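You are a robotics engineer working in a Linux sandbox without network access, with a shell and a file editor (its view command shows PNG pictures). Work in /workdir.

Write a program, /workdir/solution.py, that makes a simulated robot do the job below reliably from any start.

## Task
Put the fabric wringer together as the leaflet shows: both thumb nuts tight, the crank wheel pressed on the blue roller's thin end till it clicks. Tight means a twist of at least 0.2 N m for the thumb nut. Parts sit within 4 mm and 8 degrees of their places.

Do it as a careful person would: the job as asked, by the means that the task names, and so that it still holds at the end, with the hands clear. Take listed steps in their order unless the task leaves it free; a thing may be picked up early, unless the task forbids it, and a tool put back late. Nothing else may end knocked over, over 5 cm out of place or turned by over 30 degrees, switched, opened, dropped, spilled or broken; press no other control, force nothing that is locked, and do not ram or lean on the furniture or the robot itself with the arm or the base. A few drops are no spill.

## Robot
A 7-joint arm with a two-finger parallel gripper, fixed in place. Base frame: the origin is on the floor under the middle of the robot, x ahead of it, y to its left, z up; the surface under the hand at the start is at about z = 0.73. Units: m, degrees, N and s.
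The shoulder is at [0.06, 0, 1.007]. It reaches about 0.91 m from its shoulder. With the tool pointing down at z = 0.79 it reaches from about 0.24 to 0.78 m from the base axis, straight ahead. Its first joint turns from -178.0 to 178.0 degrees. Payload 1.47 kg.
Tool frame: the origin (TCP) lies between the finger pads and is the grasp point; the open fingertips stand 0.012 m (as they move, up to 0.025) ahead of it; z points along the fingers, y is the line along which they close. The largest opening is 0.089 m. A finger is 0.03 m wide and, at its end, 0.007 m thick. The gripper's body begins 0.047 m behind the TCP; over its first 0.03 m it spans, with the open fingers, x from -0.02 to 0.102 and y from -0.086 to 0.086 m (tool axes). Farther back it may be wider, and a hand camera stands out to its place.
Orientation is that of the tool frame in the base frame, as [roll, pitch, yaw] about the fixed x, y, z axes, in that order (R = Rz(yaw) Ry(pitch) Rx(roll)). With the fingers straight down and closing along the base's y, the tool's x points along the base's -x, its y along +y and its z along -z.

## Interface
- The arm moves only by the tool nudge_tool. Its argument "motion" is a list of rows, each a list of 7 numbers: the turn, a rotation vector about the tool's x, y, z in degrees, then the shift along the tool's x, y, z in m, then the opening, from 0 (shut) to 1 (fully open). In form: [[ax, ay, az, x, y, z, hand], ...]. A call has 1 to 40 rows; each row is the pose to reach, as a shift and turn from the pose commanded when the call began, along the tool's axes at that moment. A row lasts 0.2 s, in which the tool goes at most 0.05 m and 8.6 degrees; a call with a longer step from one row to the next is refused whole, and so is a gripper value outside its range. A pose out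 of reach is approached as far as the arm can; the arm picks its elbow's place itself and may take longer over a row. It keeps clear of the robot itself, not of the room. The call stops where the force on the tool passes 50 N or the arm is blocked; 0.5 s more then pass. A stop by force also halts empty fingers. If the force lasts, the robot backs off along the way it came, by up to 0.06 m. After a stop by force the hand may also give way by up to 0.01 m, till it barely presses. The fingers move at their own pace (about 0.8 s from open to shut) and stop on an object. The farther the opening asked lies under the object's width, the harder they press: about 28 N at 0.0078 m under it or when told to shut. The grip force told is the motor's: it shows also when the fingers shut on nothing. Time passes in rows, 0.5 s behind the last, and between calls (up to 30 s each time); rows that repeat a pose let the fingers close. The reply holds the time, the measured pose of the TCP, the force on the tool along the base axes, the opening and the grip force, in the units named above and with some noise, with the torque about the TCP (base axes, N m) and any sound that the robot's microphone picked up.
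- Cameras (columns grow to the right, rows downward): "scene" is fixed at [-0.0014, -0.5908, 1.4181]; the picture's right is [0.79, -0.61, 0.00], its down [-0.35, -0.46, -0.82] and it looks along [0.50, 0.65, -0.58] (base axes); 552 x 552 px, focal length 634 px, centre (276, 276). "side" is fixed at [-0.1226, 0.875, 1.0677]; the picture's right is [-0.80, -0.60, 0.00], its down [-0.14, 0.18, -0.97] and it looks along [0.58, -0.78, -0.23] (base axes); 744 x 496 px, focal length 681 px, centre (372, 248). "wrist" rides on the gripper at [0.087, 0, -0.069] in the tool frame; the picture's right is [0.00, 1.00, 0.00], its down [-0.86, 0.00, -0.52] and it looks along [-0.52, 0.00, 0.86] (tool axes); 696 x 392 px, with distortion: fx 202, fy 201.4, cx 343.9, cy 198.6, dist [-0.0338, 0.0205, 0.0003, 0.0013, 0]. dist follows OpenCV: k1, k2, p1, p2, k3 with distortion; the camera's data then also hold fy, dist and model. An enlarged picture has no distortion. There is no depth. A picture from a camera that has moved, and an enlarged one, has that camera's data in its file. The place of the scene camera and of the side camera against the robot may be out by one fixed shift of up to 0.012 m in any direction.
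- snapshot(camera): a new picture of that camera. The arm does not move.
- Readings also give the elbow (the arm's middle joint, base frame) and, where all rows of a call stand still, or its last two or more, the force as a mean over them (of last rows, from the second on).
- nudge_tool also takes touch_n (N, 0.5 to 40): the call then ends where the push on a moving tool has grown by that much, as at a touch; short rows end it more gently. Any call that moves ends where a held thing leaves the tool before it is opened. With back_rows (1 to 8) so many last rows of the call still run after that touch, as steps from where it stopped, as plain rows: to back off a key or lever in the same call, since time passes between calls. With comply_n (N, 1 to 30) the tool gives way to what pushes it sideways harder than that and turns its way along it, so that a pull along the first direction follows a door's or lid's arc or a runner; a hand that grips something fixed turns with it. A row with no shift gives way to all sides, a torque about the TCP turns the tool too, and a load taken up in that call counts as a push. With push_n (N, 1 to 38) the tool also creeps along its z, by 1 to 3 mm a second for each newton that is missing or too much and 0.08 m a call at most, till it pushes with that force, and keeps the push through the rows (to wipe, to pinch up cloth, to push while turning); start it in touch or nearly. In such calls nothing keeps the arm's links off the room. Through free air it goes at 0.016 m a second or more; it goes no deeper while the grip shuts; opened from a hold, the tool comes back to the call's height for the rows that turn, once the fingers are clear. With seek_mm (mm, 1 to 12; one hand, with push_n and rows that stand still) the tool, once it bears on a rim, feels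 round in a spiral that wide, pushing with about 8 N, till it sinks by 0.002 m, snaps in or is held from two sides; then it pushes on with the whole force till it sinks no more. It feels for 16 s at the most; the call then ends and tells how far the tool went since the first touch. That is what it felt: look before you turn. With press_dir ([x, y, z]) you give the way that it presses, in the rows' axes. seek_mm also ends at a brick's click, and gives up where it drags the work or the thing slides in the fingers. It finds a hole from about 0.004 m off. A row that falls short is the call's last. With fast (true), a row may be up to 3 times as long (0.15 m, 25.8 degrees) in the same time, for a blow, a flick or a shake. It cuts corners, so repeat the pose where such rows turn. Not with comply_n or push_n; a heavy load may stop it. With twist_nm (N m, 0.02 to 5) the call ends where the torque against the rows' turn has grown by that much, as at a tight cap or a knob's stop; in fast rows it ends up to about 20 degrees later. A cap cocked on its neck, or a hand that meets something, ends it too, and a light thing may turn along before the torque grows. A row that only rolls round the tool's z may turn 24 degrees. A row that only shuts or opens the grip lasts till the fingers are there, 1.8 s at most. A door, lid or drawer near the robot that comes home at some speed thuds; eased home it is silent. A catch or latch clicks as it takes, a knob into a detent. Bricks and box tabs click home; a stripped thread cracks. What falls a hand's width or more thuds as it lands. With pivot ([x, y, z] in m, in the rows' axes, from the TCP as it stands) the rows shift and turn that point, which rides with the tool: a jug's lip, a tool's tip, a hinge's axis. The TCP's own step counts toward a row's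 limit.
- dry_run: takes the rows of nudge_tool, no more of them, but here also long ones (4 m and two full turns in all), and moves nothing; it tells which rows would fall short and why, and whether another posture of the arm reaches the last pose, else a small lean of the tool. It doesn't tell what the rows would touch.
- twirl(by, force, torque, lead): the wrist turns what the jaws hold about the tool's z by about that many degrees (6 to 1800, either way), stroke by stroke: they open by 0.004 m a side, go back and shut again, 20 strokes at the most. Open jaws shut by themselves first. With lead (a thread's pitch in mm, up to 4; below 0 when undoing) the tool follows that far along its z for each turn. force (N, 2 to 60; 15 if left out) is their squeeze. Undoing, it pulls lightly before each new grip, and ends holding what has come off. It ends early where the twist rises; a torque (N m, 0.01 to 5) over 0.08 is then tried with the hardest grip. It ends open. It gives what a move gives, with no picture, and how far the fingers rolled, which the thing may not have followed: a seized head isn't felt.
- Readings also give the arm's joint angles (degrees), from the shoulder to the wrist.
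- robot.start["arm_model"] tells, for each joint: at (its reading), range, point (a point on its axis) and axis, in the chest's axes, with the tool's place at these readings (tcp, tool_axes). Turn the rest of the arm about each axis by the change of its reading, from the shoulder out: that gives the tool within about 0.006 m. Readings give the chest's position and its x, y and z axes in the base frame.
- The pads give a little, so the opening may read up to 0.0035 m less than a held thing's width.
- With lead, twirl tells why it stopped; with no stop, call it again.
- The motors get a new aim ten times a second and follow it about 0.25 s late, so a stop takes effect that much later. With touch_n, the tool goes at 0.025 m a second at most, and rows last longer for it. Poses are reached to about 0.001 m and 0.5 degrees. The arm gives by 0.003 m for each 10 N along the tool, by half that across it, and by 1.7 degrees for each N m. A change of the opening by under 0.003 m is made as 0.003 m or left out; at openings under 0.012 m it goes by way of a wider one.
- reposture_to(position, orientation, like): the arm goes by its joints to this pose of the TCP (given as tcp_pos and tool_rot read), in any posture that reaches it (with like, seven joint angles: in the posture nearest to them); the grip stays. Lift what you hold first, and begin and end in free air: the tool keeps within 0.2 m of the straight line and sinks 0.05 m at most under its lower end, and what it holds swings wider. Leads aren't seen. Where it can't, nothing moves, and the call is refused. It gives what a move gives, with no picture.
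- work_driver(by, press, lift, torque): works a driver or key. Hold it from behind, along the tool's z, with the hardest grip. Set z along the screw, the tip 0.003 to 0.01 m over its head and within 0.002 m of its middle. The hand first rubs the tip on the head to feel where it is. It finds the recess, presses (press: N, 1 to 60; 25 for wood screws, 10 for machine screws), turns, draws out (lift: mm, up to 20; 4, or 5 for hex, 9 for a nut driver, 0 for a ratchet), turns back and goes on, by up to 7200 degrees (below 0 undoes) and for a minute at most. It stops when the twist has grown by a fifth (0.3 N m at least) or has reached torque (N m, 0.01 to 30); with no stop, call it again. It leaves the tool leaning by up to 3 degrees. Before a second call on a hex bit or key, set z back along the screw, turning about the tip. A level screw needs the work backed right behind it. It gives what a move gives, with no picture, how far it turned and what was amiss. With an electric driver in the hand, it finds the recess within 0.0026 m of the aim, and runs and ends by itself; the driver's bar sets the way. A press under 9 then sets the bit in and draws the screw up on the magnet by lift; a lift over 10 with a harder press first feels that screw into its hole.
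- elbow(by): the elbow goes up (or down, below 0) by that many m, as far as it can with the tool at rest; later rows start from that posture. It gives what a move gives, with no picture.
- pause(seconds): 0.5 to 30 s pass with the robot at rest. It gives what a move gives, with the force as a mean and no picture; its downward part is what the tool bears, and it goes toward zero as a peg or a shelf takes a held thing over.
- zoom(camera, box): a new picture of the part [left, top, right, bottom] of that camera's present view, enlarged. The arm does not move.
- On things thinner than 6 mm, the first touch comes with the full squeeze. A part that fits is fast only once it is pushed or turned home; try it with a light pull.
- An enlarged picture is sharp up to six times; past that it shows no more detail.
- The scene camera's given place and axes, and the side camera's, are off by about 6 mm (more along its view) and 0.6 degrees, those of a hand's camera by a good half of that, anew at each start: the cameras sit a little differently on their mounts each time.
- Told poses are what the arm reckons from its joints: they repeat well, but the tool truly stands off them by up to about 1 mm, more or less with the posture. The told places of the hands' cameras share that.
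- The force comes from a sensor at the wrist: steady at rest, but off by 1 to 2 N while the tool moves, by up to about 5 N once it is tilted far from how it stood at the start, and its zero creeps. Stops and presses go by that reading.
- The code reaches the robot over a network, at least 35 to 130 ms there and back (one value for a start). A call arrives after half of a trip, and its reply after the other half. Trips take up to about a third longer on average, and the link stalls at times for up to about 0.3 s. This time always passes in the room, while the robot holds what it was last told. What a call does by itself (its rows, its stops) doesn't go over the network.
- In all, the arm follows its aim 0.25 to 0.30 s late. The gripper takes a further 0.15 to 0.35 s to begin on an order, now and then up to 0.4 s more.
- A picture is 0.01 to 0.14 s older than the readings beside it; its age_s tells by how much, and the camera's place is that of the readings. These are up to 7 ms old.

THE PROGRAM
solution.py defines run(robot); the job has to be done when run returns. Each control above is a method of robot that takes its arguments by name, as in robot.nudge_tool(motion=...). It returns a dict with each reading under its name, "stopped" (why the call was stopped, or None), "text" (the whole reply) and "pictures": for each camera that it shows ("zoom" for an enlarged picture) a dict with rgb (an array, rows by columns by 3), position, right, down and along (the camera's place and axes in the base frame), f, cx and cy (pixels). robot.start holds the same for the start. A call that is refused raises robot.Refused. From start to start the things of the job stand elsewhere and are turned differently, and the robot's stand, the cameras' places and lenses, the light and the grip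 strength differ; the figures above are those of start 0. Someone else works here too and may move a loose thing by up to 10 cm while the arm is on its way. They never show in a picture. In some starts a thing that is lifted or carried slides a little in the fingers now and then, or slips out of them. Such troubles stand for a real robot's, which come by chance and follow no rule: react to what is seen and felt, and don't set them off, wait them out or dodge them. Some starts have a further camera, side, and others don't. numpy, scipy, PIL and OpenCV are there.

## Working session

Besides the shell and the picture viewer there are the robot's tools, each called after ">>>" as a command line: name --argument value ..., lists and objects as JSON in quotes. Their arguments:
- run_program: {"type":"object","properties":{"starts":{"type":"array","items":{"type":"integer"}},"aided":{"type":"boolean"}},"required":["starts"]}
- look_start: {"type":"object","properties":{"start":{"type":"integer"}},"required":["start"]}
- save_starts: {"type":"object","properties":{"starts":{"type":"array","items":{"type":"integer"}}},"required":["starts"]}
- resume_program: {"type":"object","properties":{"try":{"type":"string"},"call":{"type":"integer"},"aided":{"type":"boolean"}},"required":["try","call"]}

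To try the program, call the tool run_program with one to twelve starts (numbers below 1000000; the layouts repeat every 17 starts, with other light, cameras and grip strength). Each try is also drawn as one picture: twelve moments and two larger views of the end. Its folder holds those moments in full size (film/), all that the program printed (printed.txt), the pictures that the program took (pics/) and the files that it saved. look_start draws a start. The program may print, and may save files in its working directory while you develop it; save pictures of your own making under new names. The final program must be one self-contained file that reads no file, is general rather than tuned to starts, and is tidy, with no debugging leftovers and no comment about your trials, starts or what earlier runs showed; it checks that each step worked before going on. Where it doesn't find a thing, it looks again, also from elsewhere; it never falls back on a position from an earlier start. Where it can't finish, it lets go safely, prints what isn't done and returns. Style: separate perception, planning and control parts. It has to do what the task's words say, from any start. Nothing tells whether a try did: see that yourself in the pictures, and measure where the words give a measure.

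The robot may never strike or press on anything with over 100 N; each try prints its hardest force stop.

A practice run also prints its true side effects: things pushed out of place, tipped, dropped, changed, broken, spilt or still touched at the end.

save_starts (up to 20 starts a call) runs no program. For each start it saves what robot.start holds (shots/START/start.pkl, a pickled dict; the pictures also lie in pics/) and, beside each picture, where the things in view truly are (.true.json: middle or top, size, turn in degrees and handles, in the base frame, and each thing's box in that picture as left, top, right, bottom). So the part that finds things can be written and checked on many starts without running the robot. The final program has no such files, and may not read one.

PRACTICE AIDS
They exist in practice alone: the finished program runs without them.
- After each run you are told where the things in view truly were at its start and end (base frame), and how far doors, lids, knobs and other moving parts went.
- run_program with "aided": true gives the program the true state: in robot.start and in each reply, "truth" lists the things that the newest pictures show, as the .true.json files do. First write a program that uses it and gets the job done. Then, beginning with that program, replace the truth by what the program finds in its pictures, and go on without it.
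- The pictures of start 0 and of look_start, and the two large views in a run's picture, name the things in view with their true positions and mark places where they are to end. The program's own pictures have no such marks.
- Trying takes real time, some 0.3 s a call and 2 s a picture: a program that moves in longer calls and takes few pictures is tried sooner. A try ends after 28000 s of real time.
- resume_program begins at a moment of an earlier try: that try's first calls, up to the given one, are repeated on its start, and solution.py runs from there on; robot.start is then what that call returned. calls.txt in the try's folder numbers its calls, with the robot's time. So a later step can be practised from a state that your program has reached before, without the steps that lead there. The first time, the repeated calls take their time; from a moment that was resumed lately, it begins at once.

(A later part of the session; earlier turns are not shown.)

```bash
cd /workdir && cat src/30_view.py src/32_find.py
```

```text
# ======================================================================================
# Perception
# ======================================================================================

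class Camera:
    """A pinhole camera; eye is its pose, with x to the picture's right and y down."""

    def __init__(self, eye, focal, centre, size):
        self.eye, self.focal = eye, focal
        self.centre, self.size = np.array(centre, float), np.array(size, int)

    def pixels(self, in_camera):
        return self.centre + self.focal * in_camera[..., :2] / np.maximum(in_camera[..., 2:], MM)

    def project(self, points):
        return self.pixels(apply(inverse(self.eye), points))

    def level(self, height):
        """Homography from the level plane at that height to the array of pixels."""
        lens = np.diag([self.focal, self.focal, 1.0])
        lens[:2, 2] = self.centre - 0.5
        return lens @ (inverse(self.eye) @ pose(height * Z))[:3, [0, 1, 3]]

    def ground(self, column, row, height):
        """The point at that height which shows at a pixel."""
        x, y, w = np.linalg.solve(self.level(height), [column, row, 1])
        return np.array([x / w, y / w, height])

    def scale(self, point):
        """Pixels per metre at a point."""
        return self.focal / max(apply(inverse(self.eye), point)[2], 0.02)

    def shows(self, pixels, border=4):
        return ((pixels > border) & (pixels < self.size - border)).all(axis=-1)

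    def window(self, point, radius, size):
        """A camera in the same place that shows only the surroundings of a point."""
        ray = point - self.eye[:3, 3]
        eye = pose(self.eye[:3, 3], aligning(self.eye[:3, 2], ray) @ self.eye[:3, :3])
        return Camera(eye, size / 2 / radius * np.linalg.norm(ray), [size / 2] * 2, [size] * 2)

    def redraw(self, image, camera, height):
        """What another camera would see of this one's image, were all in it at that height."""
        homography = camera.level(height) @ np.linalg.inv(self.level(height))
        return cv2.warpPerspective(image, homography, tuple(camera.size))

    def silhouette(self, *bodies):
        """Mask of the pixels that these (solid, pose) pairs cover."""
        mask = np.zeros(self.size[::-1], np.uint8)
        for solid, where in bodies:
            to_camera = inverse(self.eye) @ where
            for hull in solid.hulls:
                points = apply(to_camera, hull)
                if points[:, 2].min() > 0.01:
                    corners = ((self.pixels(points) - 0.5) * 8).astype(np.int32)
                    cv2.fillConvexPoly(mask, cv2.convexHull(corners), 1, shift=3)
        return mask


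def ramp(values, low, high):
    return np.clip((values - low) / (high - low), 0, 1)


class View(Camera):
    """A picture without distortion.

    mount corrects the place that is told for its camera.  balance is the table's colour in an
    earlier picture, which stands in when this one shows too little of the table.
    """

    def __init__(self, picture, mount=np.eye(4), balance=None):
        self.rgb = np.asarray(picture["rgb"])
        axes = squared(np.array([picture["right"], picture["down"], picture["along"]]).T)
        self.told = pose(picture["position"], axes)
        super().__init__(self.told @ inverse(mount), picture["f"], (picture["cx"], picture["cy"]),
                         self.rgb.shape[1::-1])
        self.tones = cv2.GaussianBlur(np.log(self.rgb.astype(np.float32) + 25), (0, 0), 0.9)
        self.smooth = cv2.GaussianBlur(self.rgb, (0, 0), 0.8)
        red, green, blue = np.log(self.smooth.astype(np.float32) + 8).transpose(2, 0, 1)
        self.hues = warm, cold, _ = np.array([red - green, blue - green, green])
        beige = (np.abs(warm - 0.15) < 0.2) & (np.abs(cold + 0.4) < 0.28) & (green > 4.2)
        if balance is None or beige.mean() > 0.35:
            balance = np.median(self.hues[:, beige | (not beige.any())], axis=1)
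        self.balance = balance

    def colours(self):
        """How much each pixel looks like each material, judged against the table's own colour."""
        warm, cold, light = self.hues - self.balance[:, None, None]
        around = cv2.resize(ndimage.median_filter(light[::12, ::12], 9), tuple(self.size))
        glint = ramp(light - np.maximum(around, 0), 0.15, 0.3) * (self.smooth[..., 0] > 245)
        plain = ramp(np.abs(warm), 0.25, 0.17)
        grey = plain * ramp(cold, 0.04, 0.11) * ramp(cold, 0.42, 0.34)
        return {
            "green": ramp(warm, -0.13, -0.25) * ramp(cold, 0.35, 0.25),
            "red": ramp(warm, 0.3, 0.5),
            "blue": ramp(cold, 0.25, 0.38) * ramp(light, -0.2, -0.4),
            "brass": np.maximum(ramp(cold, -0.28, -0.48) * ramp(warm, 0.6, 0.45), glint),
            "black": plain * ramp(light - np.maximum(around, -0.3), -0.45, -0.75)
                     * ramp(cold, -0.3, -0.1),
            "steel": grey * ramp(light, -1.3, -1.0),
            "white": grey * ramp(light, -0.35, -0.05),
            "wood": ramp(warm - cold, 0.05, 0.15) * ramp(cold, -0.5, -0.4) * ramp(warm, 0.4, 0.3)
                    * ramp(light, -0.6, -0.35),
            "table": ramp(np.hypot(warm, cold), 0.25, 0.15) * ramp(light, -0.8, -0.55),
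        }

    def layers(self):
        return np.dstack([self.tones, 0.3 * self.colours["red"].astype(np.float32)])

    def find_edges(self, pixels, normals, reach, by_red):
        """Offset along each normal of the likeliest edge within reach, and its contrast.

        by_red: the points at which only a change from red to not red counts.
        """
        offsets = np.arange(-reach - 1.5, reach + 1.6, 0.5)
        tangents = normals[:, ::-1] * (1, -1)
        line = pixels[:, None] + offsets[:, None] * normals[:, None] - 0.5
        profile = np.mean([cv2.remap(self.layers, (line + k * tangents[:, None]).astype(np.float32),
                                     None, cv2.INTER_LINEAR, borderMode=cv2.BORDER_REPLICATE)
                           for k in (-1.5, 0, 1.5)], axis=0)
        profile *= np.where(by_red[:, None, None], (0, 0, 0, 1), (1, 1, 1, 0))
        slope = np.linalg.norm(profile[:, 4:] - profile[:, :-4], axis=2)
        before, here, after = slope[:, :-2], slope[:, 1:-1], slope[:, 2:]
        offsets = offsets[3:-3]
        merit = np.where((here >= after) & (here > before),
                         np.sqrt(here) * np.exp(-(offsets / reach) ** 2), 0)
        best = np.arange(len(pixels)), merit.argmax(axis=1)
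        bend = np.minimum(before[best] - 2 * here[best] + after[best], -1e-9)
        return (offsets[best[1]] + np.clip(0.25 * (before[best] - after[best]) / bend, -0.5, 0.5),
                np.where(merit[best] > 0, here[best], 0))


class Unknown:
    """A pose to be measured: a guess, and how far off it may be (mm and degrees, own axes)."""

    def __init__(self, guess, spread):
        self.guess = guess
        self.spread = np.array(spread, float) * np.repeat([MM, math.radians(1)], 3)
        self.deviation = np.zeros(6)

    @property
    def pose(self):
        return self.guess @ twist(self.deviation * self.spread)


class Sighting:
    """A solid in a view.  The chain of poses, known or not, leads from the camera to the solid."""

    def __init__(self, view, solid, *chain, screens=()):
        self.view, self.solid, self.chain, self.screens = view, solid, chain, screens
        self.sample()

    @classmethod
    def of(cls, view, solid, *chain, **options):
        """A sighting whose chain starts at the base frame."""
        return cls(view, solid, inverse(view.eye), *chain, **options)

    def links(self):
        poses = [link.pose if isinstance(link, Unknown) else link for link in self.chain]
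        return list(itertools.accumulate(poses, np.matmul))

    def sample(self):
        """Picks the edge points that are in the picture and not behind one of the screens."""
        to_camera = self.links()[-1]
        self.scale = self.view.focal / max(apply(to_camera, self.solid.middle)[2], 0.05)
        step = max(3 / self.scale, self.solid.radius / 60)
        points, tangents, outline = self.solid.edges(inverse(to_camera)[:3, 3], step)
        in_camera = apply(to_camera, points)
        pixels = self.view.pixels(in_camera)
        rays = in_camera / np.linalg.norm(in_camera, axis=1, keepdims=True)
        keep = (self.view.shows(pixels) & (in_camera[:, 2] > 0.02)
                & (np.abs((tangents @ to_camera[:3, :3].T * rays).sum(axis=1)) < 0.97))
        for solid, where in self.screens:
            local = inverse(where) @ self.view.eye
            depth = solid.cast(local[:3, 3], rays[keep] @ local[:3, :3].T)[0]
            keep[keep] = depth > np.linalg.norm(in_camera[keep], axis=1) - 1.0 * MM
        self.share = keep.sum() / max(len(keep), 1)
        self.points, self.tangents, self.outline = points[keep], tangents[keep], outline[keep]
        self.by_red = self.outline & self.solid.ribbed

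    def trace(self):
        """Camera-frame points, pixels and picture normals of the edge points."""
        to_camera = self.links()[-1]
        points = apply(to_camera, self.points)
        pixels = self.view.pixels(points)
        along = self.view.pixels(apply(to_camera, self.points + 0.1 * MM * self.tangents)) - pixels
        along /= np.linalg.norm(along, axis=1, keepdims=True) + 1e-12
        return points, pixels, along[:, ::-1] * (-1, 1)

    def equations(self, unknowns, reach):
        """How the unknowns move each edge point, how far it has to go, and its weight."""
        points, pixels, normals = self.trace()
        reach = min(max(2.0, reach * self.scale), 45)
        offsets, contrast = self.view.find_edges(pixels, normals, reach, self.by_red)
        slant = (normals * points[:, :2]).sum(axis=1) / points[:, 2]
        pull = self.view.focal * np.c_[normals, -slant] / points[:, 2:]
        rows = np.zeros((len(points), len(unknowns), 6))
        for link, to_camera in zip(self.chain, self.links()):
            if isinstance(link, Unknown):
                local, lever = pull @ to_camera[:3, :3], apply(inverse(to_camera), points)
                rows[:, unknowns.index(link)] = np.c_[local, np.cross(lever, local)] * link.spread
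        return (rows.reshape(len(points), -1) / reach, offsets / reach,
                np.clip(contrast / 0.15, 0, 1) ** 2)

    def support(self):
        """The share of its edges that the picture shows, among those of the worst direction."""
        if len(self.points) < 12:
            return 0.0
        _, pixels, normals = self.trace()
        slack = max(1.2, (1.2 if self.solid.ribbed else 0.6) * MM * self.scale)
        offsets, contrast = self.view.find_edges(pixels, normals, 2 * slack, self.by_red)
        found = np.clip(contrast / 0.1, 0, 1) * (np.abs(offsets) < slack)
        directions = np.linalg.eigh(normals.T @ normals)[1]
        weights = (normals @ directions).T ** 4 * (1 + self.outline)
        return float((weights @ found / (weights.sum(axis=1) + 1)).min())


def fit(sightings, reach):
    """Moves the unknown poses till the solids' edges lie on the pictures' edges."""
    unknowns = list({id(link): link for s in sightings for link in s.chain
                     if isinstance(link, Unknown)}.values())
    finest = (2.0 if sightings[0].solid.ribbed else 0.6) * MM
    for stage, span in enumerate(np.geomspace(reach, min(reach, finest), 6)):
        if stage == 3:
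            for sighting in sightings:
                sighting.sample()
        blocks = [s.equations(unknowns, span) for s in sightings if len(s.points) > 3]
        if not blocks:
            return
        rows, offsets, trust = (np.concatenate(part) for part in zip(*blocks))
        deviations = np.concatenate([u.deviation for u in unknowns])
        change = np.zeros(len(deviations))
        for _ in range(6):
            weights = 2 * trust / (1 + ((offsets - rows @ change) / 0.35) ** 2) ** 2
            change = np.linalg.solve(rows.T @ (rows * weights[:, None]) + np.eye(len(change)),
                                     rows.T @ (weights * offsets) - deviations)
        for unknown, step in zip(unknowns, change.reshape(-1, 6)):
            unknown.deviation = unknown.deviation + step


class Item:
    """A part that has been seen somewhere, and how sure that is."""

    def __init__(self, kind, where, merit=1.0):
        self.kind, self.pose, self.merit = kind, where, merit
        self.share, self.seen_closely = 1.0, False

    @property
    def body(self):
        return self.kind.solid, self.pose

    @property
    def middle(self):
        return apply(self.pose, self.kind.solid.middle)

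    def anchor(self):
        """A level pose at its middle, with x along its length."""
        return pose(self.middle, turn(Z, heading(self.pose[:3, 2 if self.kind.round else 0])))

    def surroundings(self, margin):
        """The corners of a box around it."""
        solid = self.kind.solid
        return apply(self.pose, solid.corners + margin * np.sign(solid.corners - solid.middle))

    def nearest_likeness(self, other):
        """Of the poses that look just like its own, the one turned least from another pose."""
        same = max((self.pose @ like for like in self.kind.likenesses),
                   key=lambda p: np.trace(p[:3, :3].T @ other[:3, :3]))
        if self.kind.round:
            return pose(same[:3, 3], aligning(other[:3, 2], same[:3, 2]) @ other[:3, :3])
        return same

    def clashes(self, other):
        """Whether the two can't both be there."""
        return min(a.kind.solid.distance(apply(inverse(a.pose), [b.middle]))[0]
                   for a, b in ((self, other), (other, self))) < 7 * MM


def refine(item, views, spread, reach, screens=None):
    """The item fitted to the views; spread is along the base axes, x turned to its length."""
    anchor = item.anchor()
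    unknown, held = Unknown(anchor, spread), inverse(anchor) @ item.pose
    sightings = [Sighting.of(view, item.kind.solid, unknown, held, screens=hiding)
                 for view, hiding in zip(views, screens or [()] * len(views))]
    fit(sightings, reach)
    support = np.average([s.support() for s in sightings], 0, [s.share + 1e-6 for s in sightings])
    item = Item(item.kind, unknown.pose @ held, support)
    item.share = max(s.share for s in sightings)
    return item


def peaks(image, floor, gap, most):
    """Column and row of the highest spots of an image."""
    tops = np.argwhere((image > floor) & (image == ndimage.maximum_filter(image, 2 * gap + 1)))
    found = []
    for top in sorted(tops, key=lambda at: -image[tuple(at)]):
        if all(np.abs(top[::-1] - other).max() > gap for other in found):
            found.append(top[::-1])
    return found[:most]


def overhead(centre, yaw, span, grain):
    """A camera far above a point, whose pixels are squares of that grain on the table."""
    size = round(span / grain)
    return Camera(pose(centre + 10 * Z, downward(yaw)), 10 / grain, [size / 2] * 2, [size] * 2)


def stamp(mask, rim):
    """Weights that give the mean of an image within a mask less the mean just around it."""
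    around = cv2.dilate(mask, np.ones((2 * rim + 3,) * 2)) - cv2.dilate(mask, np.ones((3, 3)))
    return (mask / max(mask.sum(), 1) - around / max(around.sum(), 1)).astype(np.float32)


def long_guesses(view, kind, colour, centre, span):
    """Poses at which a patch of the part's colour, length and width shows around a centre."""
    grain = 2.5 * MM
    length, width, height = kind.patch
    centre = centre + height * Z
    colour = cv2.GaussianBlur(colour, (0, 0), max(0.3, 0.4 * grain * view.scale(centre)))
    inner = 2 * np.round(kind.patch[:2] / grain / 2).astype(int) + 1
    found = []
    for yaw in range(0, 180, 3):
        camera = overhead(centre, yaw, span, grain)
        top = view.redraw(colour, camera, centre[2])
        within, outer = (cv2.boxFilter(top, -1, tuple(s), normalize=False)
                         for s in (inner, inner + 8))
        match = within / inner.prod() - (outer - within) / ((inner + 8).prod() - inner.prod())
        for _ in range(3):
            _, merit, _, (column, row) = cv2.minMaxLoc(match)
            found.append((merit, pose(camera.ground(column, row, centre[2]), turn(Z, yaw))))
            cv2.rectangle(match, (column - inner[0], row - inner[1] - 3),
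                          (column + inner[0], row + inner[1] + 3), 0, -1)
    best = []
    for merit, where in sorted(found, key=lambda f: -f[0]):
        offsets = [np.abs(apply(inverse(other), where[:3, 3])) for other in best]
        if merit > 0.25 and all(x > 0.6 * length or y > width + 0.01 for x, y, _ in offsets):
            best.append(where)
    rest = pose(rotation=kind.rests[0][:3, :3]) if kind.round else pose(-height * Z)
    flips = [UPRIGHT] if kind.reversible else [UPRIGHT, HALF_TURN]
    return [slid @ flip @ rest for where in best[:4] for flip in flips
            for slid in slides(view, kind, colour, where, rest)]


def slides(view, kind, colour, where, rest):
    """A long part's guess moved along its length, where a patch of colour places it worst."""
    if kind is not FRAME:
        return [where @ pose(slide * MM * X) for slide in (0, -7, 7)]
    options = [where @ pose(slide * MM * X) for slide in range(-48, 49, 6)]
    return [max(options, key=lambda at: colour_match(view, Item(kind, at @ rest), colour))]


def small_guesses(view, kind, colour, spot, height):
    """The resting poses near a spot whose silhouettes match the coloured pixels best."""
    size, margin = 72, 12
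    camera = view.window(spot, 1.2 * kind.solid.radius + 12 * MM, size)
    blur = 0.4 * view.scale(spot) / camera.scale(spot)
    patch = view.redraw(cv2.GaussianBlur(colour, (0, 0), max(0.3, blur)), camera, spot[2])
    found = []
    for rest in kind.rests:
        level = abs(rest[2, 2]) > 0.99
        matches = []
        for yaw in range(0, 180 if level else 360, 400 if level and kind.round else 12):
            where = pose(height * Z, turn(Z, yaw)) @ rest
            middle = apply(where, kind.solid.middle)
            where = shifted(where, camera.ground(*camera.centre - 0.5, middle[2]) - middle)
            mask = camera.silhouette((kind.solid, where))[margin:-margin, margin:-margin]
            _, merit, _, at = cv2.minMaxLoc(cv2.matchTemplate(patch, stamp(mask, 2), cv2.TM_CCORR))
            moved = camera.ground(*(camera.centre - 0.5 + at - margin), middle[2])
            matches.append((merit, shifted(where, moved - apply(where, kind.solid.middle))))
        found.append(max(matches, key=lambda m: m[0]))
    floor = max(0.3, 0.85 * max(merit for merit, _ in found))
    return [where for merit, where in found if merit > floor]


def colour_match(view, item, colour):
    """How much more of its colour the item's silhouette has than what lies just around it."""
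    solid = item.kind.solid
    if item.kind.patch is not None and item.kind.round:
        solid = Solid(cylinders=solid.cylinders[:1] / MM)
    rim = max(2, round(2.5 * MM * view.scale(item.middle)))
    return float((stamp(view.silhouette((solid, item.pose)), rim) * colour).sum())


def find(view, kinds, centre, span, known=(), hints=()):
    """What may be parts of these kinds on the surface around a centre; some may be the same thing.

    known: bodies that are already accounted for and may hide things.  hints: items to try too.
    """
    taken = cv2.dilate(view.silhouette(*known), np.ones((3, 3)))
    found = []
    for kind in kinds:
        colour = view.colours[kind.colour] * (1 - taken)
        if kind.patch is not None:
            guesses = long_guesses(view, kind, colour, centre, span)
            spread, reach = (5, 5, 6 if kind is FRAME else 2, 0, 0, 3), 7 * MM
        else:
            guesses = [where for spot in colour_spots(view, kind, colour, centre, span)
                       for where in small_guesses(view, kind, colour, spot, centre[2])]
            spread, reach = (3, 3, 3, 3, 3, 8), 2.5 * MM
        for where in guesses + [hint.pose for hint in hints if hint.kind is kind]:
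            item = refine(Item(kind, where), [view], spread, reach, [known])
            item.merit = math.sqrt(item.merit * item.share * max(0, colour_match(view, item, colour)))
            if kind.mark:
                mark = Sighting.of(view, kind.mark, item.pose, screens=known)
                item.merit *= 0.7 + 0.3 * (mark.support() if mark.share > 0.5 else 0.5)
            elif kind.patch is None and where[2, 2] < 0.99:
                item.merit *= 0.93
            found.append(item)
    return found


def colour_spots(view, kind, colour, centre, span):
    """Places on the table with a spot of the part's colour and about its size."""
    grain, height = 2 * MM, centre[2] + kind.solid.middle[2]
    camera = overhead(centre, 0, span, grain)
    radius = 0.5 * kind.solid.radius / grain
    blur = max(0.3, 0.4 * grain * view.scale(centre))
    top, table = (view.redraw(cv2.GaussianBlur(c, (0, 0), blur), camera, height)
                  for c in (colour, view.colours["table"]))
    spots = cv2.GaussianBlur(top, (0, 0), 0.8 * radius) - cv2.GaussianBlur(top, (0, 0), 3 * radius)
    spots *= cv2.GaussianBlur(table, (0, 0), 3 * radius) > 0.15
    return [camera.ground(*at, height) for at in peaks(spots, 0.2, round(2 * radius), 8)]


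def sifted(items, floor=0.4):
    """The likely items, best first, less those that clash with a better one."""
    kept = []
    for item in sorted(items, key=lambda i: -i.merit):
        if item.merit > floor and not any(item.clashes(other) for other in kept):
            kept.append(item)
    return kept
```

```bash
cd /workdir && cat src/34_measure.py src/40_kin.py; cat dev/debug.py
```

```text
def depths(item, view):
    """The poses, higher and lower, at which an item would look about the same in a view."""
    ray = view.eye[:3, 3] - item.middle
    return [shifted(item.pose, ray / ray[2] * rise * MM) for rise in (0, -9, -4, 6, 14)]


def variations(item):
    """Poses around an item's: gloss and shadows mislead, and a long part may be propped up."""
    if item.kind in SMALL_KINDS:
        return [shifted(item.pose, distance * MM * turn(Z, yaw) @ X)
                for distance in (3.5, 7) for yaw in range(0, 360, 60)]
    anchor, rolls = item.anchor(), (0,) if item.kind.round else (0, -18, 18)
    return [anchor @ spin(Y, pitch) @ spin(X, roll) @ inverse(anchor) @ item.pose
            for roll in rolls for pitch in (-6, 6, -13, 13, 0)]


def locate(item, views, screens, height):
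    """What truly lies about where an item was seen, from close views of it; or None."""
    small, best = item.kind in SMALL_KINDS, None
    kinds = [k for k in SMALL_KINDS if k.colour == item.kind.colour] if small else [item.kind]
    centre, span = item.middle * (1, 1, 0) + height * Z, 2 * item.kind.solid.radius + 0.06
    guesses = [(guess, view) for view, hiding in zip(views, screens)
               for guess in find(view, kinds, centre, span, hiding, [item])
               if guess.merit > 0.4 and np.linalg.norm(guess.middle - item.middle) < 0.03]
    guesses.sort(key=lambda pair: -pair[0].merit)

    def improve(kind, starts, spread):
        nonlocal best
        for start in starts:
            if best is None or best.merit < 0.82:
                seen = refine(Item(kind, start), views, spread, (3 if small else 6) * MM, screens)
                seen.merit *= np.mean([min(1, 0.3 + coloured_share(view, seen, hiding))
                                       for view, hiding in zip(views, screens)])
                if best is None or seen.merit > best.merit + 0.03:
                    best = seen

    if not guesses:
        return None
    for guess, view in guesses[:6]:
        improve(guess.kind, depths(guess, view), (3, 3, 3, 4, 4, 8) if small else (5, 5, 4, 0, 0, 3))
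    improve(best.kind, variations(best), (3, 3, 3, 8, 8, 8) if small else (6, 6, 8, 4, 4, 3))
    return settled(best, views, screens, height) if best.merit > 0.35 else None


def settled(item, views, screens, height):
    """A part fitted again as lying flat, and at the mat's height, if that is about how it lies."""
    down = item.pose[:3, :3].T @ -Z
    flat = down * (1, 1, 0) if item.kind.round and abs(down[2]) < 0.7 else np.round(down)
    if angle_between(down, flat) > (9 if item.kind in SMALL_KINDS else 2) or np.abs(flat).sum() > 1.5:
        return item
    rotation = item.pose[:3, :3] @ aligning(flat, down)
    level = pose(item.middle - rotation @ item.kind.solid.middle, rotation)
    sunk = height - apply(level, item.kind.skin)[:, 2].min()
    on_mat = abs(sunk) < 3 * MM
    guess = Item(item.kind, shifted(level, sunk * on_mat * Z))
    found = refine(guess, views, (2, 2, 0 if on_mat else 2, 0, 0, 5), 2 * MM, screens)
    return Item(item.kind, found.pose, item.merit)


def coloured_share(view, item, screens):
    """How much of what ought to show of an item has its colour."""
    inner = cv2.erode(view.silhouette(item.body), np.ones((3, 3)))
    pixels = np.argwhere(inner)
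    pixels = pixels[::1 + len(pixels) // 3000]
    rays = np.c_[(pixels[:, ::-1] + 0.5 - view.centre) / view.focal, np.ones(len(pixels))]
    depths = []
    for solid, where in [item.body, *screens]:
        local = inverse(where) @ view.eye
        depths.append(solid.cast(local[:3, 3], rays @ local[:3, :3].T)[0])
    shown = pixels[np.isfinite(depths[0]) & (np.argmin(depths, axis=0) == 0)]
    return float(view.colours[item.kind.colour][tuple(shown.T)].sum() / max(len(shown), 1))


def recognise(item, view, screens, spread):
    """An item that may be partly hidden, fitted to a view and judged by edges and colour."""
    seen = refine(item, [view], spread, 3 * MM, [screens])
    seen.merit = math.sqrt(seen.merit * coloured_share(view, seen, screens))
    return seen


def in_fingers(view, load, tool, screens, spread, start=(0, 0, 0)):
    """A held part fitted to a view, in the tool frame, from a start shifted in x, z and tilt."""
    pads = pose((fingertip(load.kind.across) - 5 * MM) * Z)
    x, z, tilt = start
    unknown = Unknown(pads @ pose((x * MM, 0, z * MM), turn(Y, tilt)), spread)
    sighting = Sighting.of(view, load.kind.solid, tool, unknown, inverse(pads) @ load.pose,
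                           screens=screens)
    fit([sighting], 3 * MM)
    return Item(load.kind, unknown.pose @ inverse(pads) @ load.pose, sighting.support())


class Hold:
    """How a part lay in the fingers when they had just closed, for telling later if it has slid.

    At that moment its height is known.  Later, one picture shows well that it has slid, but
    hardly whether along the fingers or across them.
    """

    RESTING, STEADY = (2.5, 0.6, 0.2, 0.3, 0.3, 1), (0.15, 0.3, 0.1, 0, 0, 0.2)
    FREE = (3, 0.3, 3, 0.3, 4, 0.3)

    def __init__(self, load, view, tool, screens):
        self.load = in_fingers(view, load, tool, screens, self.RESTING)
        self.looks = [self.load, in_fingers(view, self.load, tool, screens, self.FREE)]

    def review(self, view, tool, screens):
        """The part as it lies in the fingers now, and whether it has slid."""
        steady = [in_fingers(view, look, tool, screens, self.STEADY) for look in self.looks]
        merit = max(seen.merit for seen in steady)
        if merit < 0.8:
            starts = itertools.product((0, 4, -4), (0, 4, -4), (0, -6, 6))
            free = max((in_fingers(view, self.load, tool, screens, self.FREE, s) for s in starts),
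                       key=lambda seen: round(seen.merit, 1))
            if free.merit > merit + 0.15 and all(
                    self._seeming_slide(view, tool, screens, look, free) > 1.3 * MM for look in self.looks):
                return free, True
        return steady[0], False

    @staticmethod
    def _seeming_slide(view, tool, screens, before, after):
        """How far the part's edges have moved as the camera sees them."""
        sighting = Sighting.of(view, before.kind.solid, tool @ before.pose, screens=screens)
        points, pixels, normals = sighting.trace()
        moved = view.project(apply(tool @ after.pose, sighting.points)) - pixels
        return (np.abs((moved * normals).sum(axis=1)) * points[:, 2] / view.focal).max(initial=0)


class HandCamera:
    """Takes enlarged pictures with the wrist camera and learns where it truly sits on the hand."""

    def __init__(self, robot, tool):
        self.robot = robot
        self.lens = View(robot.start["pictures"]["wrist"])
        self.told = inverse(tool) @ self.lens.told
        self.mount, self.balance = np.eye(4), None

    def at(self, tool):
        """The whole camera as it stands at a pose of the tool."""
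        return Camera(tool @ self.told @ inverse(self.mount), self.lens.focal, self.lens.centre,
                      self.lens.size)

    def look(self, tool, points):
        """An enlarged picture that holds the points, as far as the camera sees them."""
        size = self.lens.size
        pixels = np.clip(self.at(tool).project(points), 0, size)
        low, high = pixels.min(axis=0), pixels.max(axis=0)
        half = size / 2 * np.clip(((high - low + 6) / size).max(), 1 / 6, 0.999)
        middle = np.clip((low + high) / 2, half + 0.1, size - half - 0.1)
        box = np.concatenate([middle - half, middle + half])
        picture = self.robot.zoom(camera="wrist", box=box.tolist())["pictures"]["zoom"]
        view = View(picture, self.mount, self.balance)
        self.balance = view.balance
        return view

    def calibrate(self, looks, frame):
        """Learns the mount from (view, hand) pairs that show the frame; returns its pose."""
        mount = Unknown(np.eye(4), (4, 4, 4, 0.5, 0.5, 0.5))
        place = Unknown(frame, (6, 6, 4, 0, 0, 2))
        sightings = []
        for view, hand in looks:
            slack = Unknown(frame, (0.3, 0.3, 0.3, 0.03, 0.03, 0.03))
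            sightings.append(Sighting(view, FRAME.solid, mount, inverse(view.told), slack,
                                      inverse(frame), place, screens=[hand]))
        for reach in (9 * MM, 3 * MM):
            fit(sightings, reach)
        if min(sighting.support() for sighting in sightings) < 0.6:
            return None
        self.mount = mount.pose
        return place.pose

    def lower(self, distance):
        """Corrects the mount by a distance along the fingers."""
        eye = shifted(self.told @ inverse(self.mount), distance * Z)
        self.mount = inverse(eye) @ self.told


# ======================================================================================
# Planning
# ======================================================================================

class Kinematics:
    """The arm's joints: where they put the tool, and which angles reach a pose."""

    USUAL = np.array([0.0, 0.0, 0.0, 125.0, 0.0, 55.0, 0.0])
    STRAIN = np.array([0.0, 0.3, 1.0, 0.0, 0.25, 0.0, 0.1])
    NEAREST = 0.2
    MARGIN = np.array([10.0, 10.0, 10.0, 3.0, 12.0, 10.0, 8.0])

    def __init__(self, start):
        model = start["arm_model"]
        chest = pose(start["chest position"], np.array(start["chest axes"]).T)
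        self.at = np.array(model["at"])
        self.limits = np.array(model["range"]).T + np.outer([1, -1], self.MARGIN)
        self.points = apply(chest, model["point"])
        self.axes = np.array([unit(a) for a in model["axis"]]) @ chest[:3, :3].T
        self.tool = chest @ pose(model["tcp"], squared(np.array(model["tool_axes"]).T))
        self.shoulder = self.points[1]
        self.cross = np.array([np.cross(np.eye(3), a) for a in self.axes])

    def forward(self, joints):
        """Tool poses, joint points and joint axes for rows of joint angles."""
        angles = np.radians(np.atleast_2d(joints) - self.at)[..., None, None]
        steps = np.tile(np.eye(4), (len(angles), 7, 1, 1))
        steps[..., :3, :3] += (np.sin(angles) * self.cross
                               + (1 - np.cos(angles)) * (self.cross @ self.cross))
        steps[..., :3, 3] = self.points - np.einsum("njab,jb->nja", steps[..., :3, :3], self.points)
        for j in range(1, 7):
            steps[:, j] = steps[:, j - 1] @ steps[:, j]
        points = np.einsum("njab,jb->nja", steps[..., :3, :3], self.points) + steps[..., :3, 3]
        axes = np.einsum("njab,jb->nja", steps[..., :3, :3], self.axes)
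        return steps[:, 6] @ self.tool, points, axes

    def solve(self, targets, seeds, rounds=30, relax=0.0):
        """Joint angles for each target from its seed, and whether they reach it."""
        joints = np.array(seeds, float)
        for left in range(rounds, -1, -1):
            tools, points, axes = self.forward(joints)
            turns = targets[:, :3, :3] @ tools[:, :3, :3].transpose(0, 2, 1)
            error = np.c_[(targets - tools)[:, :3, 3], 0.3 * Rotation.from_matrix(turns).as_rotvec()]
            if left == 0:
                return joints, np.linalg.norm(error, axis=1) < 1.0 * MM
            columns = np.concatenate([np.cross(axes, tools[:, None, :3, 3] - points), 0.3 * axes], 2)
            drift = np.radians(self.USUAL - joints) * self.STRAIN * (relax if left > 8 else 0)
            error -= np.einsum("nja,nj->na", columns, drift)
            gram = columns.transpose(0, 2, 1) @ columns + 2e-4 * np.eye(6)
            step = np.degrees(drift + (columns @ np.linalg.solve(gram, error[..., None]))[..., 0])
            step /= np.maximum(1, np.abs(step).max(axis=1, keepdims=True) / 25)
            joints = np.clip(joints + step, *self.limits)

    def strain(self, joints):
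        """How awkward a posture is: far from the usual one, near a limit or near a dead point."""
        room = np.minimum(joints - self.limits[0], self.limits[1] - joints)
        cramped = (np.maximum(0, 1 - room[..., [4, 6]] / 25) ** 2).sum(axis=-1)
        cramped += np.maximum(0, 1 - room[..., 3] / 12) ** 2 / 2
        dead = np.maximum(0, 1 - joints[..., 5] / 22) ** 2
        return ((self.STRAIN * np.radians(joints - self.USUAL) ** 2).sum(axis=-1)
                + cramped + np.minimum(dead, 1.5))

    def postures(self, targets):
        """The least awkward posture for each target and its strain, infinite if out of reach."""
        targets = np.asarray(targets)
        variants = [(0, 0, 55), (0, 70, 55), (0, -70, 55), (0, 0, -25), (35, 0, 55), (-35, 0, 55)]
        seeds = np.tile(self.USUAL, (len(targets), len(variants), 1))
        seeds[:, :, [2, 4, 5]] = variants
        for target, rows in zip(targets, seeds):
            azimuth = heading(target[:3, 3] - 0.2 * target[:3, 2] - self.shoulder)
            rows[:, 0] = azimuth - rows[:, 2]
        tools = self.forward(seeds.reshape(-1, 7))[0]
        many = np.repeat(targets, len(variants), axis=0)
        between = tools[:, :3, :3].transpose(0, 2, 1) @ many[:, :3, :3]
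        roll = np.arctan2(between[:, 1, 0] - between[:, 0, 1], between[:, 0, 0] + between[:, 1, 1])
        seeds = seeds.reshape(-1, 7)
        seeds[:, 6] = np.degrees(roll)
        joints, reached = self.solve(many, seeds, relax=0.3)
        wrists = self.forward(joints)[1][:, 4] - self.shoulder
        reached &= (np.hypot(wrists[:, 0], wrists[:, 1]) > self.NEAREST) | (wrists[:, 2] > -0.005)
        strains = np.where(reached, self.strain(joints), np.inf).reshape(len(targets), -1)
        best = strains.argmin(axis=1) + np.arange(len(targets)) * len(variants)
        return joints[best], strains.min(axis=1)


# ---------------- development logging ----------------
import time as _time, pickle as _pickle, traceback as _tb, sys as _sys, os as _os
np.set_printoptions(precision=1,suppress=True,linewidth=200)
class _D: log=None; n=0; A=None; truth=None; views=[]; t=0; robot=None
def L(*a): print(f'{_D.n} {_D.t:.0f}s',*a,file=_D.log,flush=True)
_KIND={'wringer frame':FRAME,'drip pan':PAN,'blue drive roller':BLUE_ROLLER,'white roller':WHITE_ROLLER,'top bar':BAR,'brass bearing':BEARING,'pressure block':BLOCK,'red spring':SPRING,'guide rod':ROD,'thumb nut':NUT,'crank wheel':WHEEL}
class _Robot:
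    def __init__(s,r): s.r=r; s.start=r.start; s.Refused=r.Refused
    def __getattr__(s,name):
        def call(**k):
            r=getattr(s.r,name)(**k); _D.n+=1; _D.t=r.get('time_s',_D.t)
            if name=='zoom':
                if 'truth' in r: _D.truth=r['truth'] if isinstance(r['truth'],list) else r['truth']['things']
                z=r['pictures']['zoom']; A=_D.A
                _D.views.append(dict(n=_D.n,pic={q:z[q] for q in z if q!='rgb'},tool=A.arm.tool,width=A.arm.width,mount=A.scout.camera.mount,balance=A.scout.camera.balance,frame=A.bench.frame,height=A.bench.height,
                  fitted=[(q.name,p) for q,p in A.bench.fitted],loose=[(i.kind.name,i.pose,i.merit) for i in A.bench.loose],load=A.hand.load and (A.hand.load.kind.name,A.hand.load.pose),truth=_D.truth,by=_sys._getframe(3).f_code.co_name))
            odd=[l for l in r.get('text','').split('\n') if l.startswith('heard') or 'out of reach' in l]
            if (r.get('stopped') and 'as much as was asked' not in r['stopped']) or (odd and name!='dry_run'): L('  !',name,r.get('stopped'),*odd)
            if name=='dry_run' and 'every row is in reach' not in r['text']: L('  dry',r['text'][:160])
            return r
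        return call
def _true(kind,near):
    c=[t for t in _D.truth or [] if _KIND.get(t['name']) is kind]
    if not c: return ''
    t=min(c,key=lambda t:np.linalg.norm(t['centre']-near)); return f"true{(t['centre']-near)*1e3} tilt{t['tilt']}"
def _wrap(cls,name,after=None,before=None):
    f=getattr(cls,name) if cls else globals()[name]
    def g(*a,**k):
        b=before(*a,**k) if before else None
        r=f(*a,**k)
        if after: after(r,b,*a,**k)
        return r
    setattr(cls,name,g) if cls else globals().__setitem__(name,g)
def _d(a,b): m=inverse(a)@b; return f'{m[:3,3]*1e3}{rotation_vector(m[:3,:3])}'
def _tilt(T): return round(angle_between(T[:3,2],-Z))
def _fr(s):
    p=inverse(_D.A.bench.frame)@s.tool if _D.A.bench.frame is not None else s.tool
    return p[:3,3]*1e3
_wrap(Scout,'calibrate',lambda r,b,s,f:L('calib',_d(np.eye(4),s.camera.mount),s.bench.frame[:3,3]*1e3))
_wrap(Scout,'touch_base',lambda r,b,s:L('touch',_d(np.eye(4),s.camera.mount),s.bench.frame[:3,3]*1e3))
_wrap(Scout,'survey',lambda r,b,s,*a,**k:L('survey',*[f'{i.kind.name.split()[-1]}{i.merit*100:.0f}' for i in s.bench.loose]))
_wrap(Scout,'confirm',lambda r,b,s,i,o:L(' confirm',i.kind.name,f'pic{len(_D.views)-1}',_d(b,i.pose),'up',round(i.pose[2,2],2),'z',round((i.pose[2,3]-s.bench.height)*1e3,1),_true(i.kind,i.middle)),lambda s,i,o:i.pose)

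def _ml(r,l,T,tag):
    mid=np.vstack(l.kind.room.hulls); mid=(mid.min(0)+mid.max(0))/2; c=[t for t in _D.truth or [] if _KIND.get(t['name']) is l.kind]; e=''
    if c: t=min(c,key=lambda t:np.linalg.norm(t['centre']-T[:3,3])); e=f"true{(apply(inverse(T),t['centre'])-apply(r.pose,mid))*1e3} tilt{t['tilt']}"
    L('  load',f'pic{len(_D.views)-1}',round(r.merit,2),_d(pose(.015*Z),r.pose@inverse(l.pose)@pose(.015*Z)),e,tag)
_wrap(Hold,'__init__',lambda r,b,s,l,v,T,*a:_ml(s.load,l,T,f'hold {s.looks[1].merit:.2f}'))
_wrap(Hold,'review',lambda r,b,s,v,T,*a:_ml(r[0],s.load,T,'SLID' if r[1] else ''))
_wrap(None,'locate',lambda r,b,*a:L('  locate',r and (r.kind.name,round(float(r.merit),2))))
_refine=refine
def refine(item,*a,**k):
    r=_refine(item,*a,**k); _D.last=r; return r
_wrap(Scout,'track_frame',lambda r,b,s,v,*a:L('  frame',f'pic{len(_D.views)-1}',round(_D.last.merit,2),_d(b,_D.last.pose)),lambda s,v,*a:s.bench.frame)
_D.rec=[]
_wrap(None,'recognise',lambda r,b,*a:_D.rec.append((len(_D.views)-1,r.merit)))
def _sf(r,b,s,st):
    per={}
    for p,m in _D.rec: per.setdefault(p,[]).append(m)
    _D.rec=[]
    L(' fitted',st.kind.name,r[0],r[1] and _d(s.bench.frame@st.seats[0],r[1].pose),*[f'pic{p}:{m[0]:.2f}/{max(m[1:]):.2f}' for p,m in per.items()],_true(st.kind,apply(s.bench.frame@st.seats[0],st.kind.solid.middle)))
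_wrap(Scout,'sight_fitted',_sf)
_wrap(Arm,'feel',lambda r,b,s,t,*a:L('  feel',r,'from',b[0],'at',_fr(s),'off',_D.A.bench.frame[:3,:3].T@(s.tool[:3,3]-t[:3,3])*1e3,'F',s.force-b[1],'T',np.round((s.torque-b[2])*100),'w',s.width),lambda s,t,*a:(_D.A.bench.frame[:3,:3].T@(s.tool[:3,3]-s.aim[:3,3])*1e3,s.force,s.torque))
_wrap(Arm,'push',lambda r,b,s,d,n,k=0:L('  push',n,k,s.text.split('stopped')[-1][:150].replace('\n',' ') if k else '','at',_fr(s),'F',s.force-b[0],'T',np.round((s.torque-b[1])*100),'turn',rotation_vector(s.tool[:3,:3]@b[2][:3,:3].T),'w',s.width),lambda s,*a:(s.force,s.torque,s.tool))
_wrap(Assembly,'ease_in',lambda r,b,s,st,seat,rise:L('  ease',r,round(rise*1e3,1),(apply(inverse(s.bench.frame)@s.arm.tool,s.hand.load.pose[:3,3])-seat[:3,3])*1e3))
_wrap(Arm,'twirl',lambda r,b,s,*a:L('  twirl',r,_fr(s),))
_wrap(Arm,'reposture',lambda r,b,s,*a:L('  reposture',r,s.joints))
_wrap(Hand,'grip',None,lambda s,i,p:L(' pick',i.kind.name,'cost',round(p.cost,1),'tilt',_tilt(p.pick),_tilt(p.goal@p.grip.pose),'drop',round(p.drop*1e3),'open',round(p.opening*1e3),s.arm.joints.round()))
_NAMED={k.name:k for k in [FRAME]+LONG_KINDS+SMALL_KINDS}
_D.states={}; _D.resume=None
def _items(l): return [(i.kind.name,i.pose,i.merit) for i in l]
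def _state(A):
    b=A.bench; c=A.scout.camera
    return dict(start=_D.start,tool0=_D.tool0,mount=c.mount,balance=c.balance,bench={k:v for k,v in b.__dict__.items() if k not in('fitted','loose','cradles')},
      fitted=[(k.name,p) for k,p in b.fitted],loose=_items(b.loose),doubted=_items(A.scout.doubted),
      cradles=[(next(k.name for k in LONG_KINDS if k.cradle is s),p) for s,p in b.cradles],aim=A.arm.aim,opening=A.arm.opening)
def _step(s,st):
    L('STEP',st.kind.name,s.attempt)
    if not s.hand.load: _D.states[_D.n]=_pickle.dumps(_state(s))
_wrap(Assembly,'fit',None,_step)
_wrap(Assembly,'recover',None,lambda s:L('SETBACK',_sys.exc_info()[1],[f.name for f in _tb.extract_tb(_sys.exc_info()[2]) if f.name!='g'][1:]))
_init=Assembly.__init__
def _i(s,r):
    S=_D.resume; _D.A=s
    if S is None:
        w=r.start['pictures']['wrist']
        _D.start={k:r.start[k] for k in('arm_model','chest position','chest axes')}; _D.start['pictures']={'wrist':{k:w[k] for k in w if k!='rgb'}}
        _init(s,r); _D.tool0=s.arm.tool; return
    _D.start=S['start']; _D.tool0=S['tool0']
    r.start={**r.r.pause(seconds=0.5),**S['start']}; _D.n+=1; r.start['pictures']={'wrist':{**S['start']['pictures']['wrist'],'rgb':np.full((392,696,3),128,np.uint8)}}
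    _init(s,r); c=s.scout.camera; c.told=inverse(S['tool0'])@c.lens.told; s.planner.eye=c.told[:3,3]; c.mount=S['mount']; c.balance=S['balance']
    b=s.bench; b.__dict__.update(S['bench']); b.fitted=[(_NAMED[n],p) for n,p in S['fitted']]
    b.loose,s.scout.doubted=([Item(_NAMED[n],p,m) for n,p,m in S[k]] for k in('loose','doubted'))
    b.cradles=[(_NAMED[n].cradle,p) for n,p in S['cradles']]; s.arm.aim=S['aim']; s.arm.opening=S['opening']
    s.get_ready=lambda:None
Assembly.__init__=_i
_run=run
def run(robot):
    _D.log=open('log.txt','w'); t0=_time.time()
    try: _run(_Robot(robot))
    finally:
        _pickle.dump(_D.views,open('views.pkl','wb')); _pickle.dump(_D.states,open('states.pkl','wb')); print('real',round(_time.time()-t0),'cpu',round(_time.process_time()))
_wrap(Hand,'drag',lambda r,b,s,i,t,w:L(' drag',i.kind.name,w*1e3))
_wrap(Scout,'inspect',None,lambda s,i:L(' inspect',i.kind.name))
_wrap(Assembly,'set_down',None,lambda s,g:L(' set_down',g[:3,3]*1e3))
```

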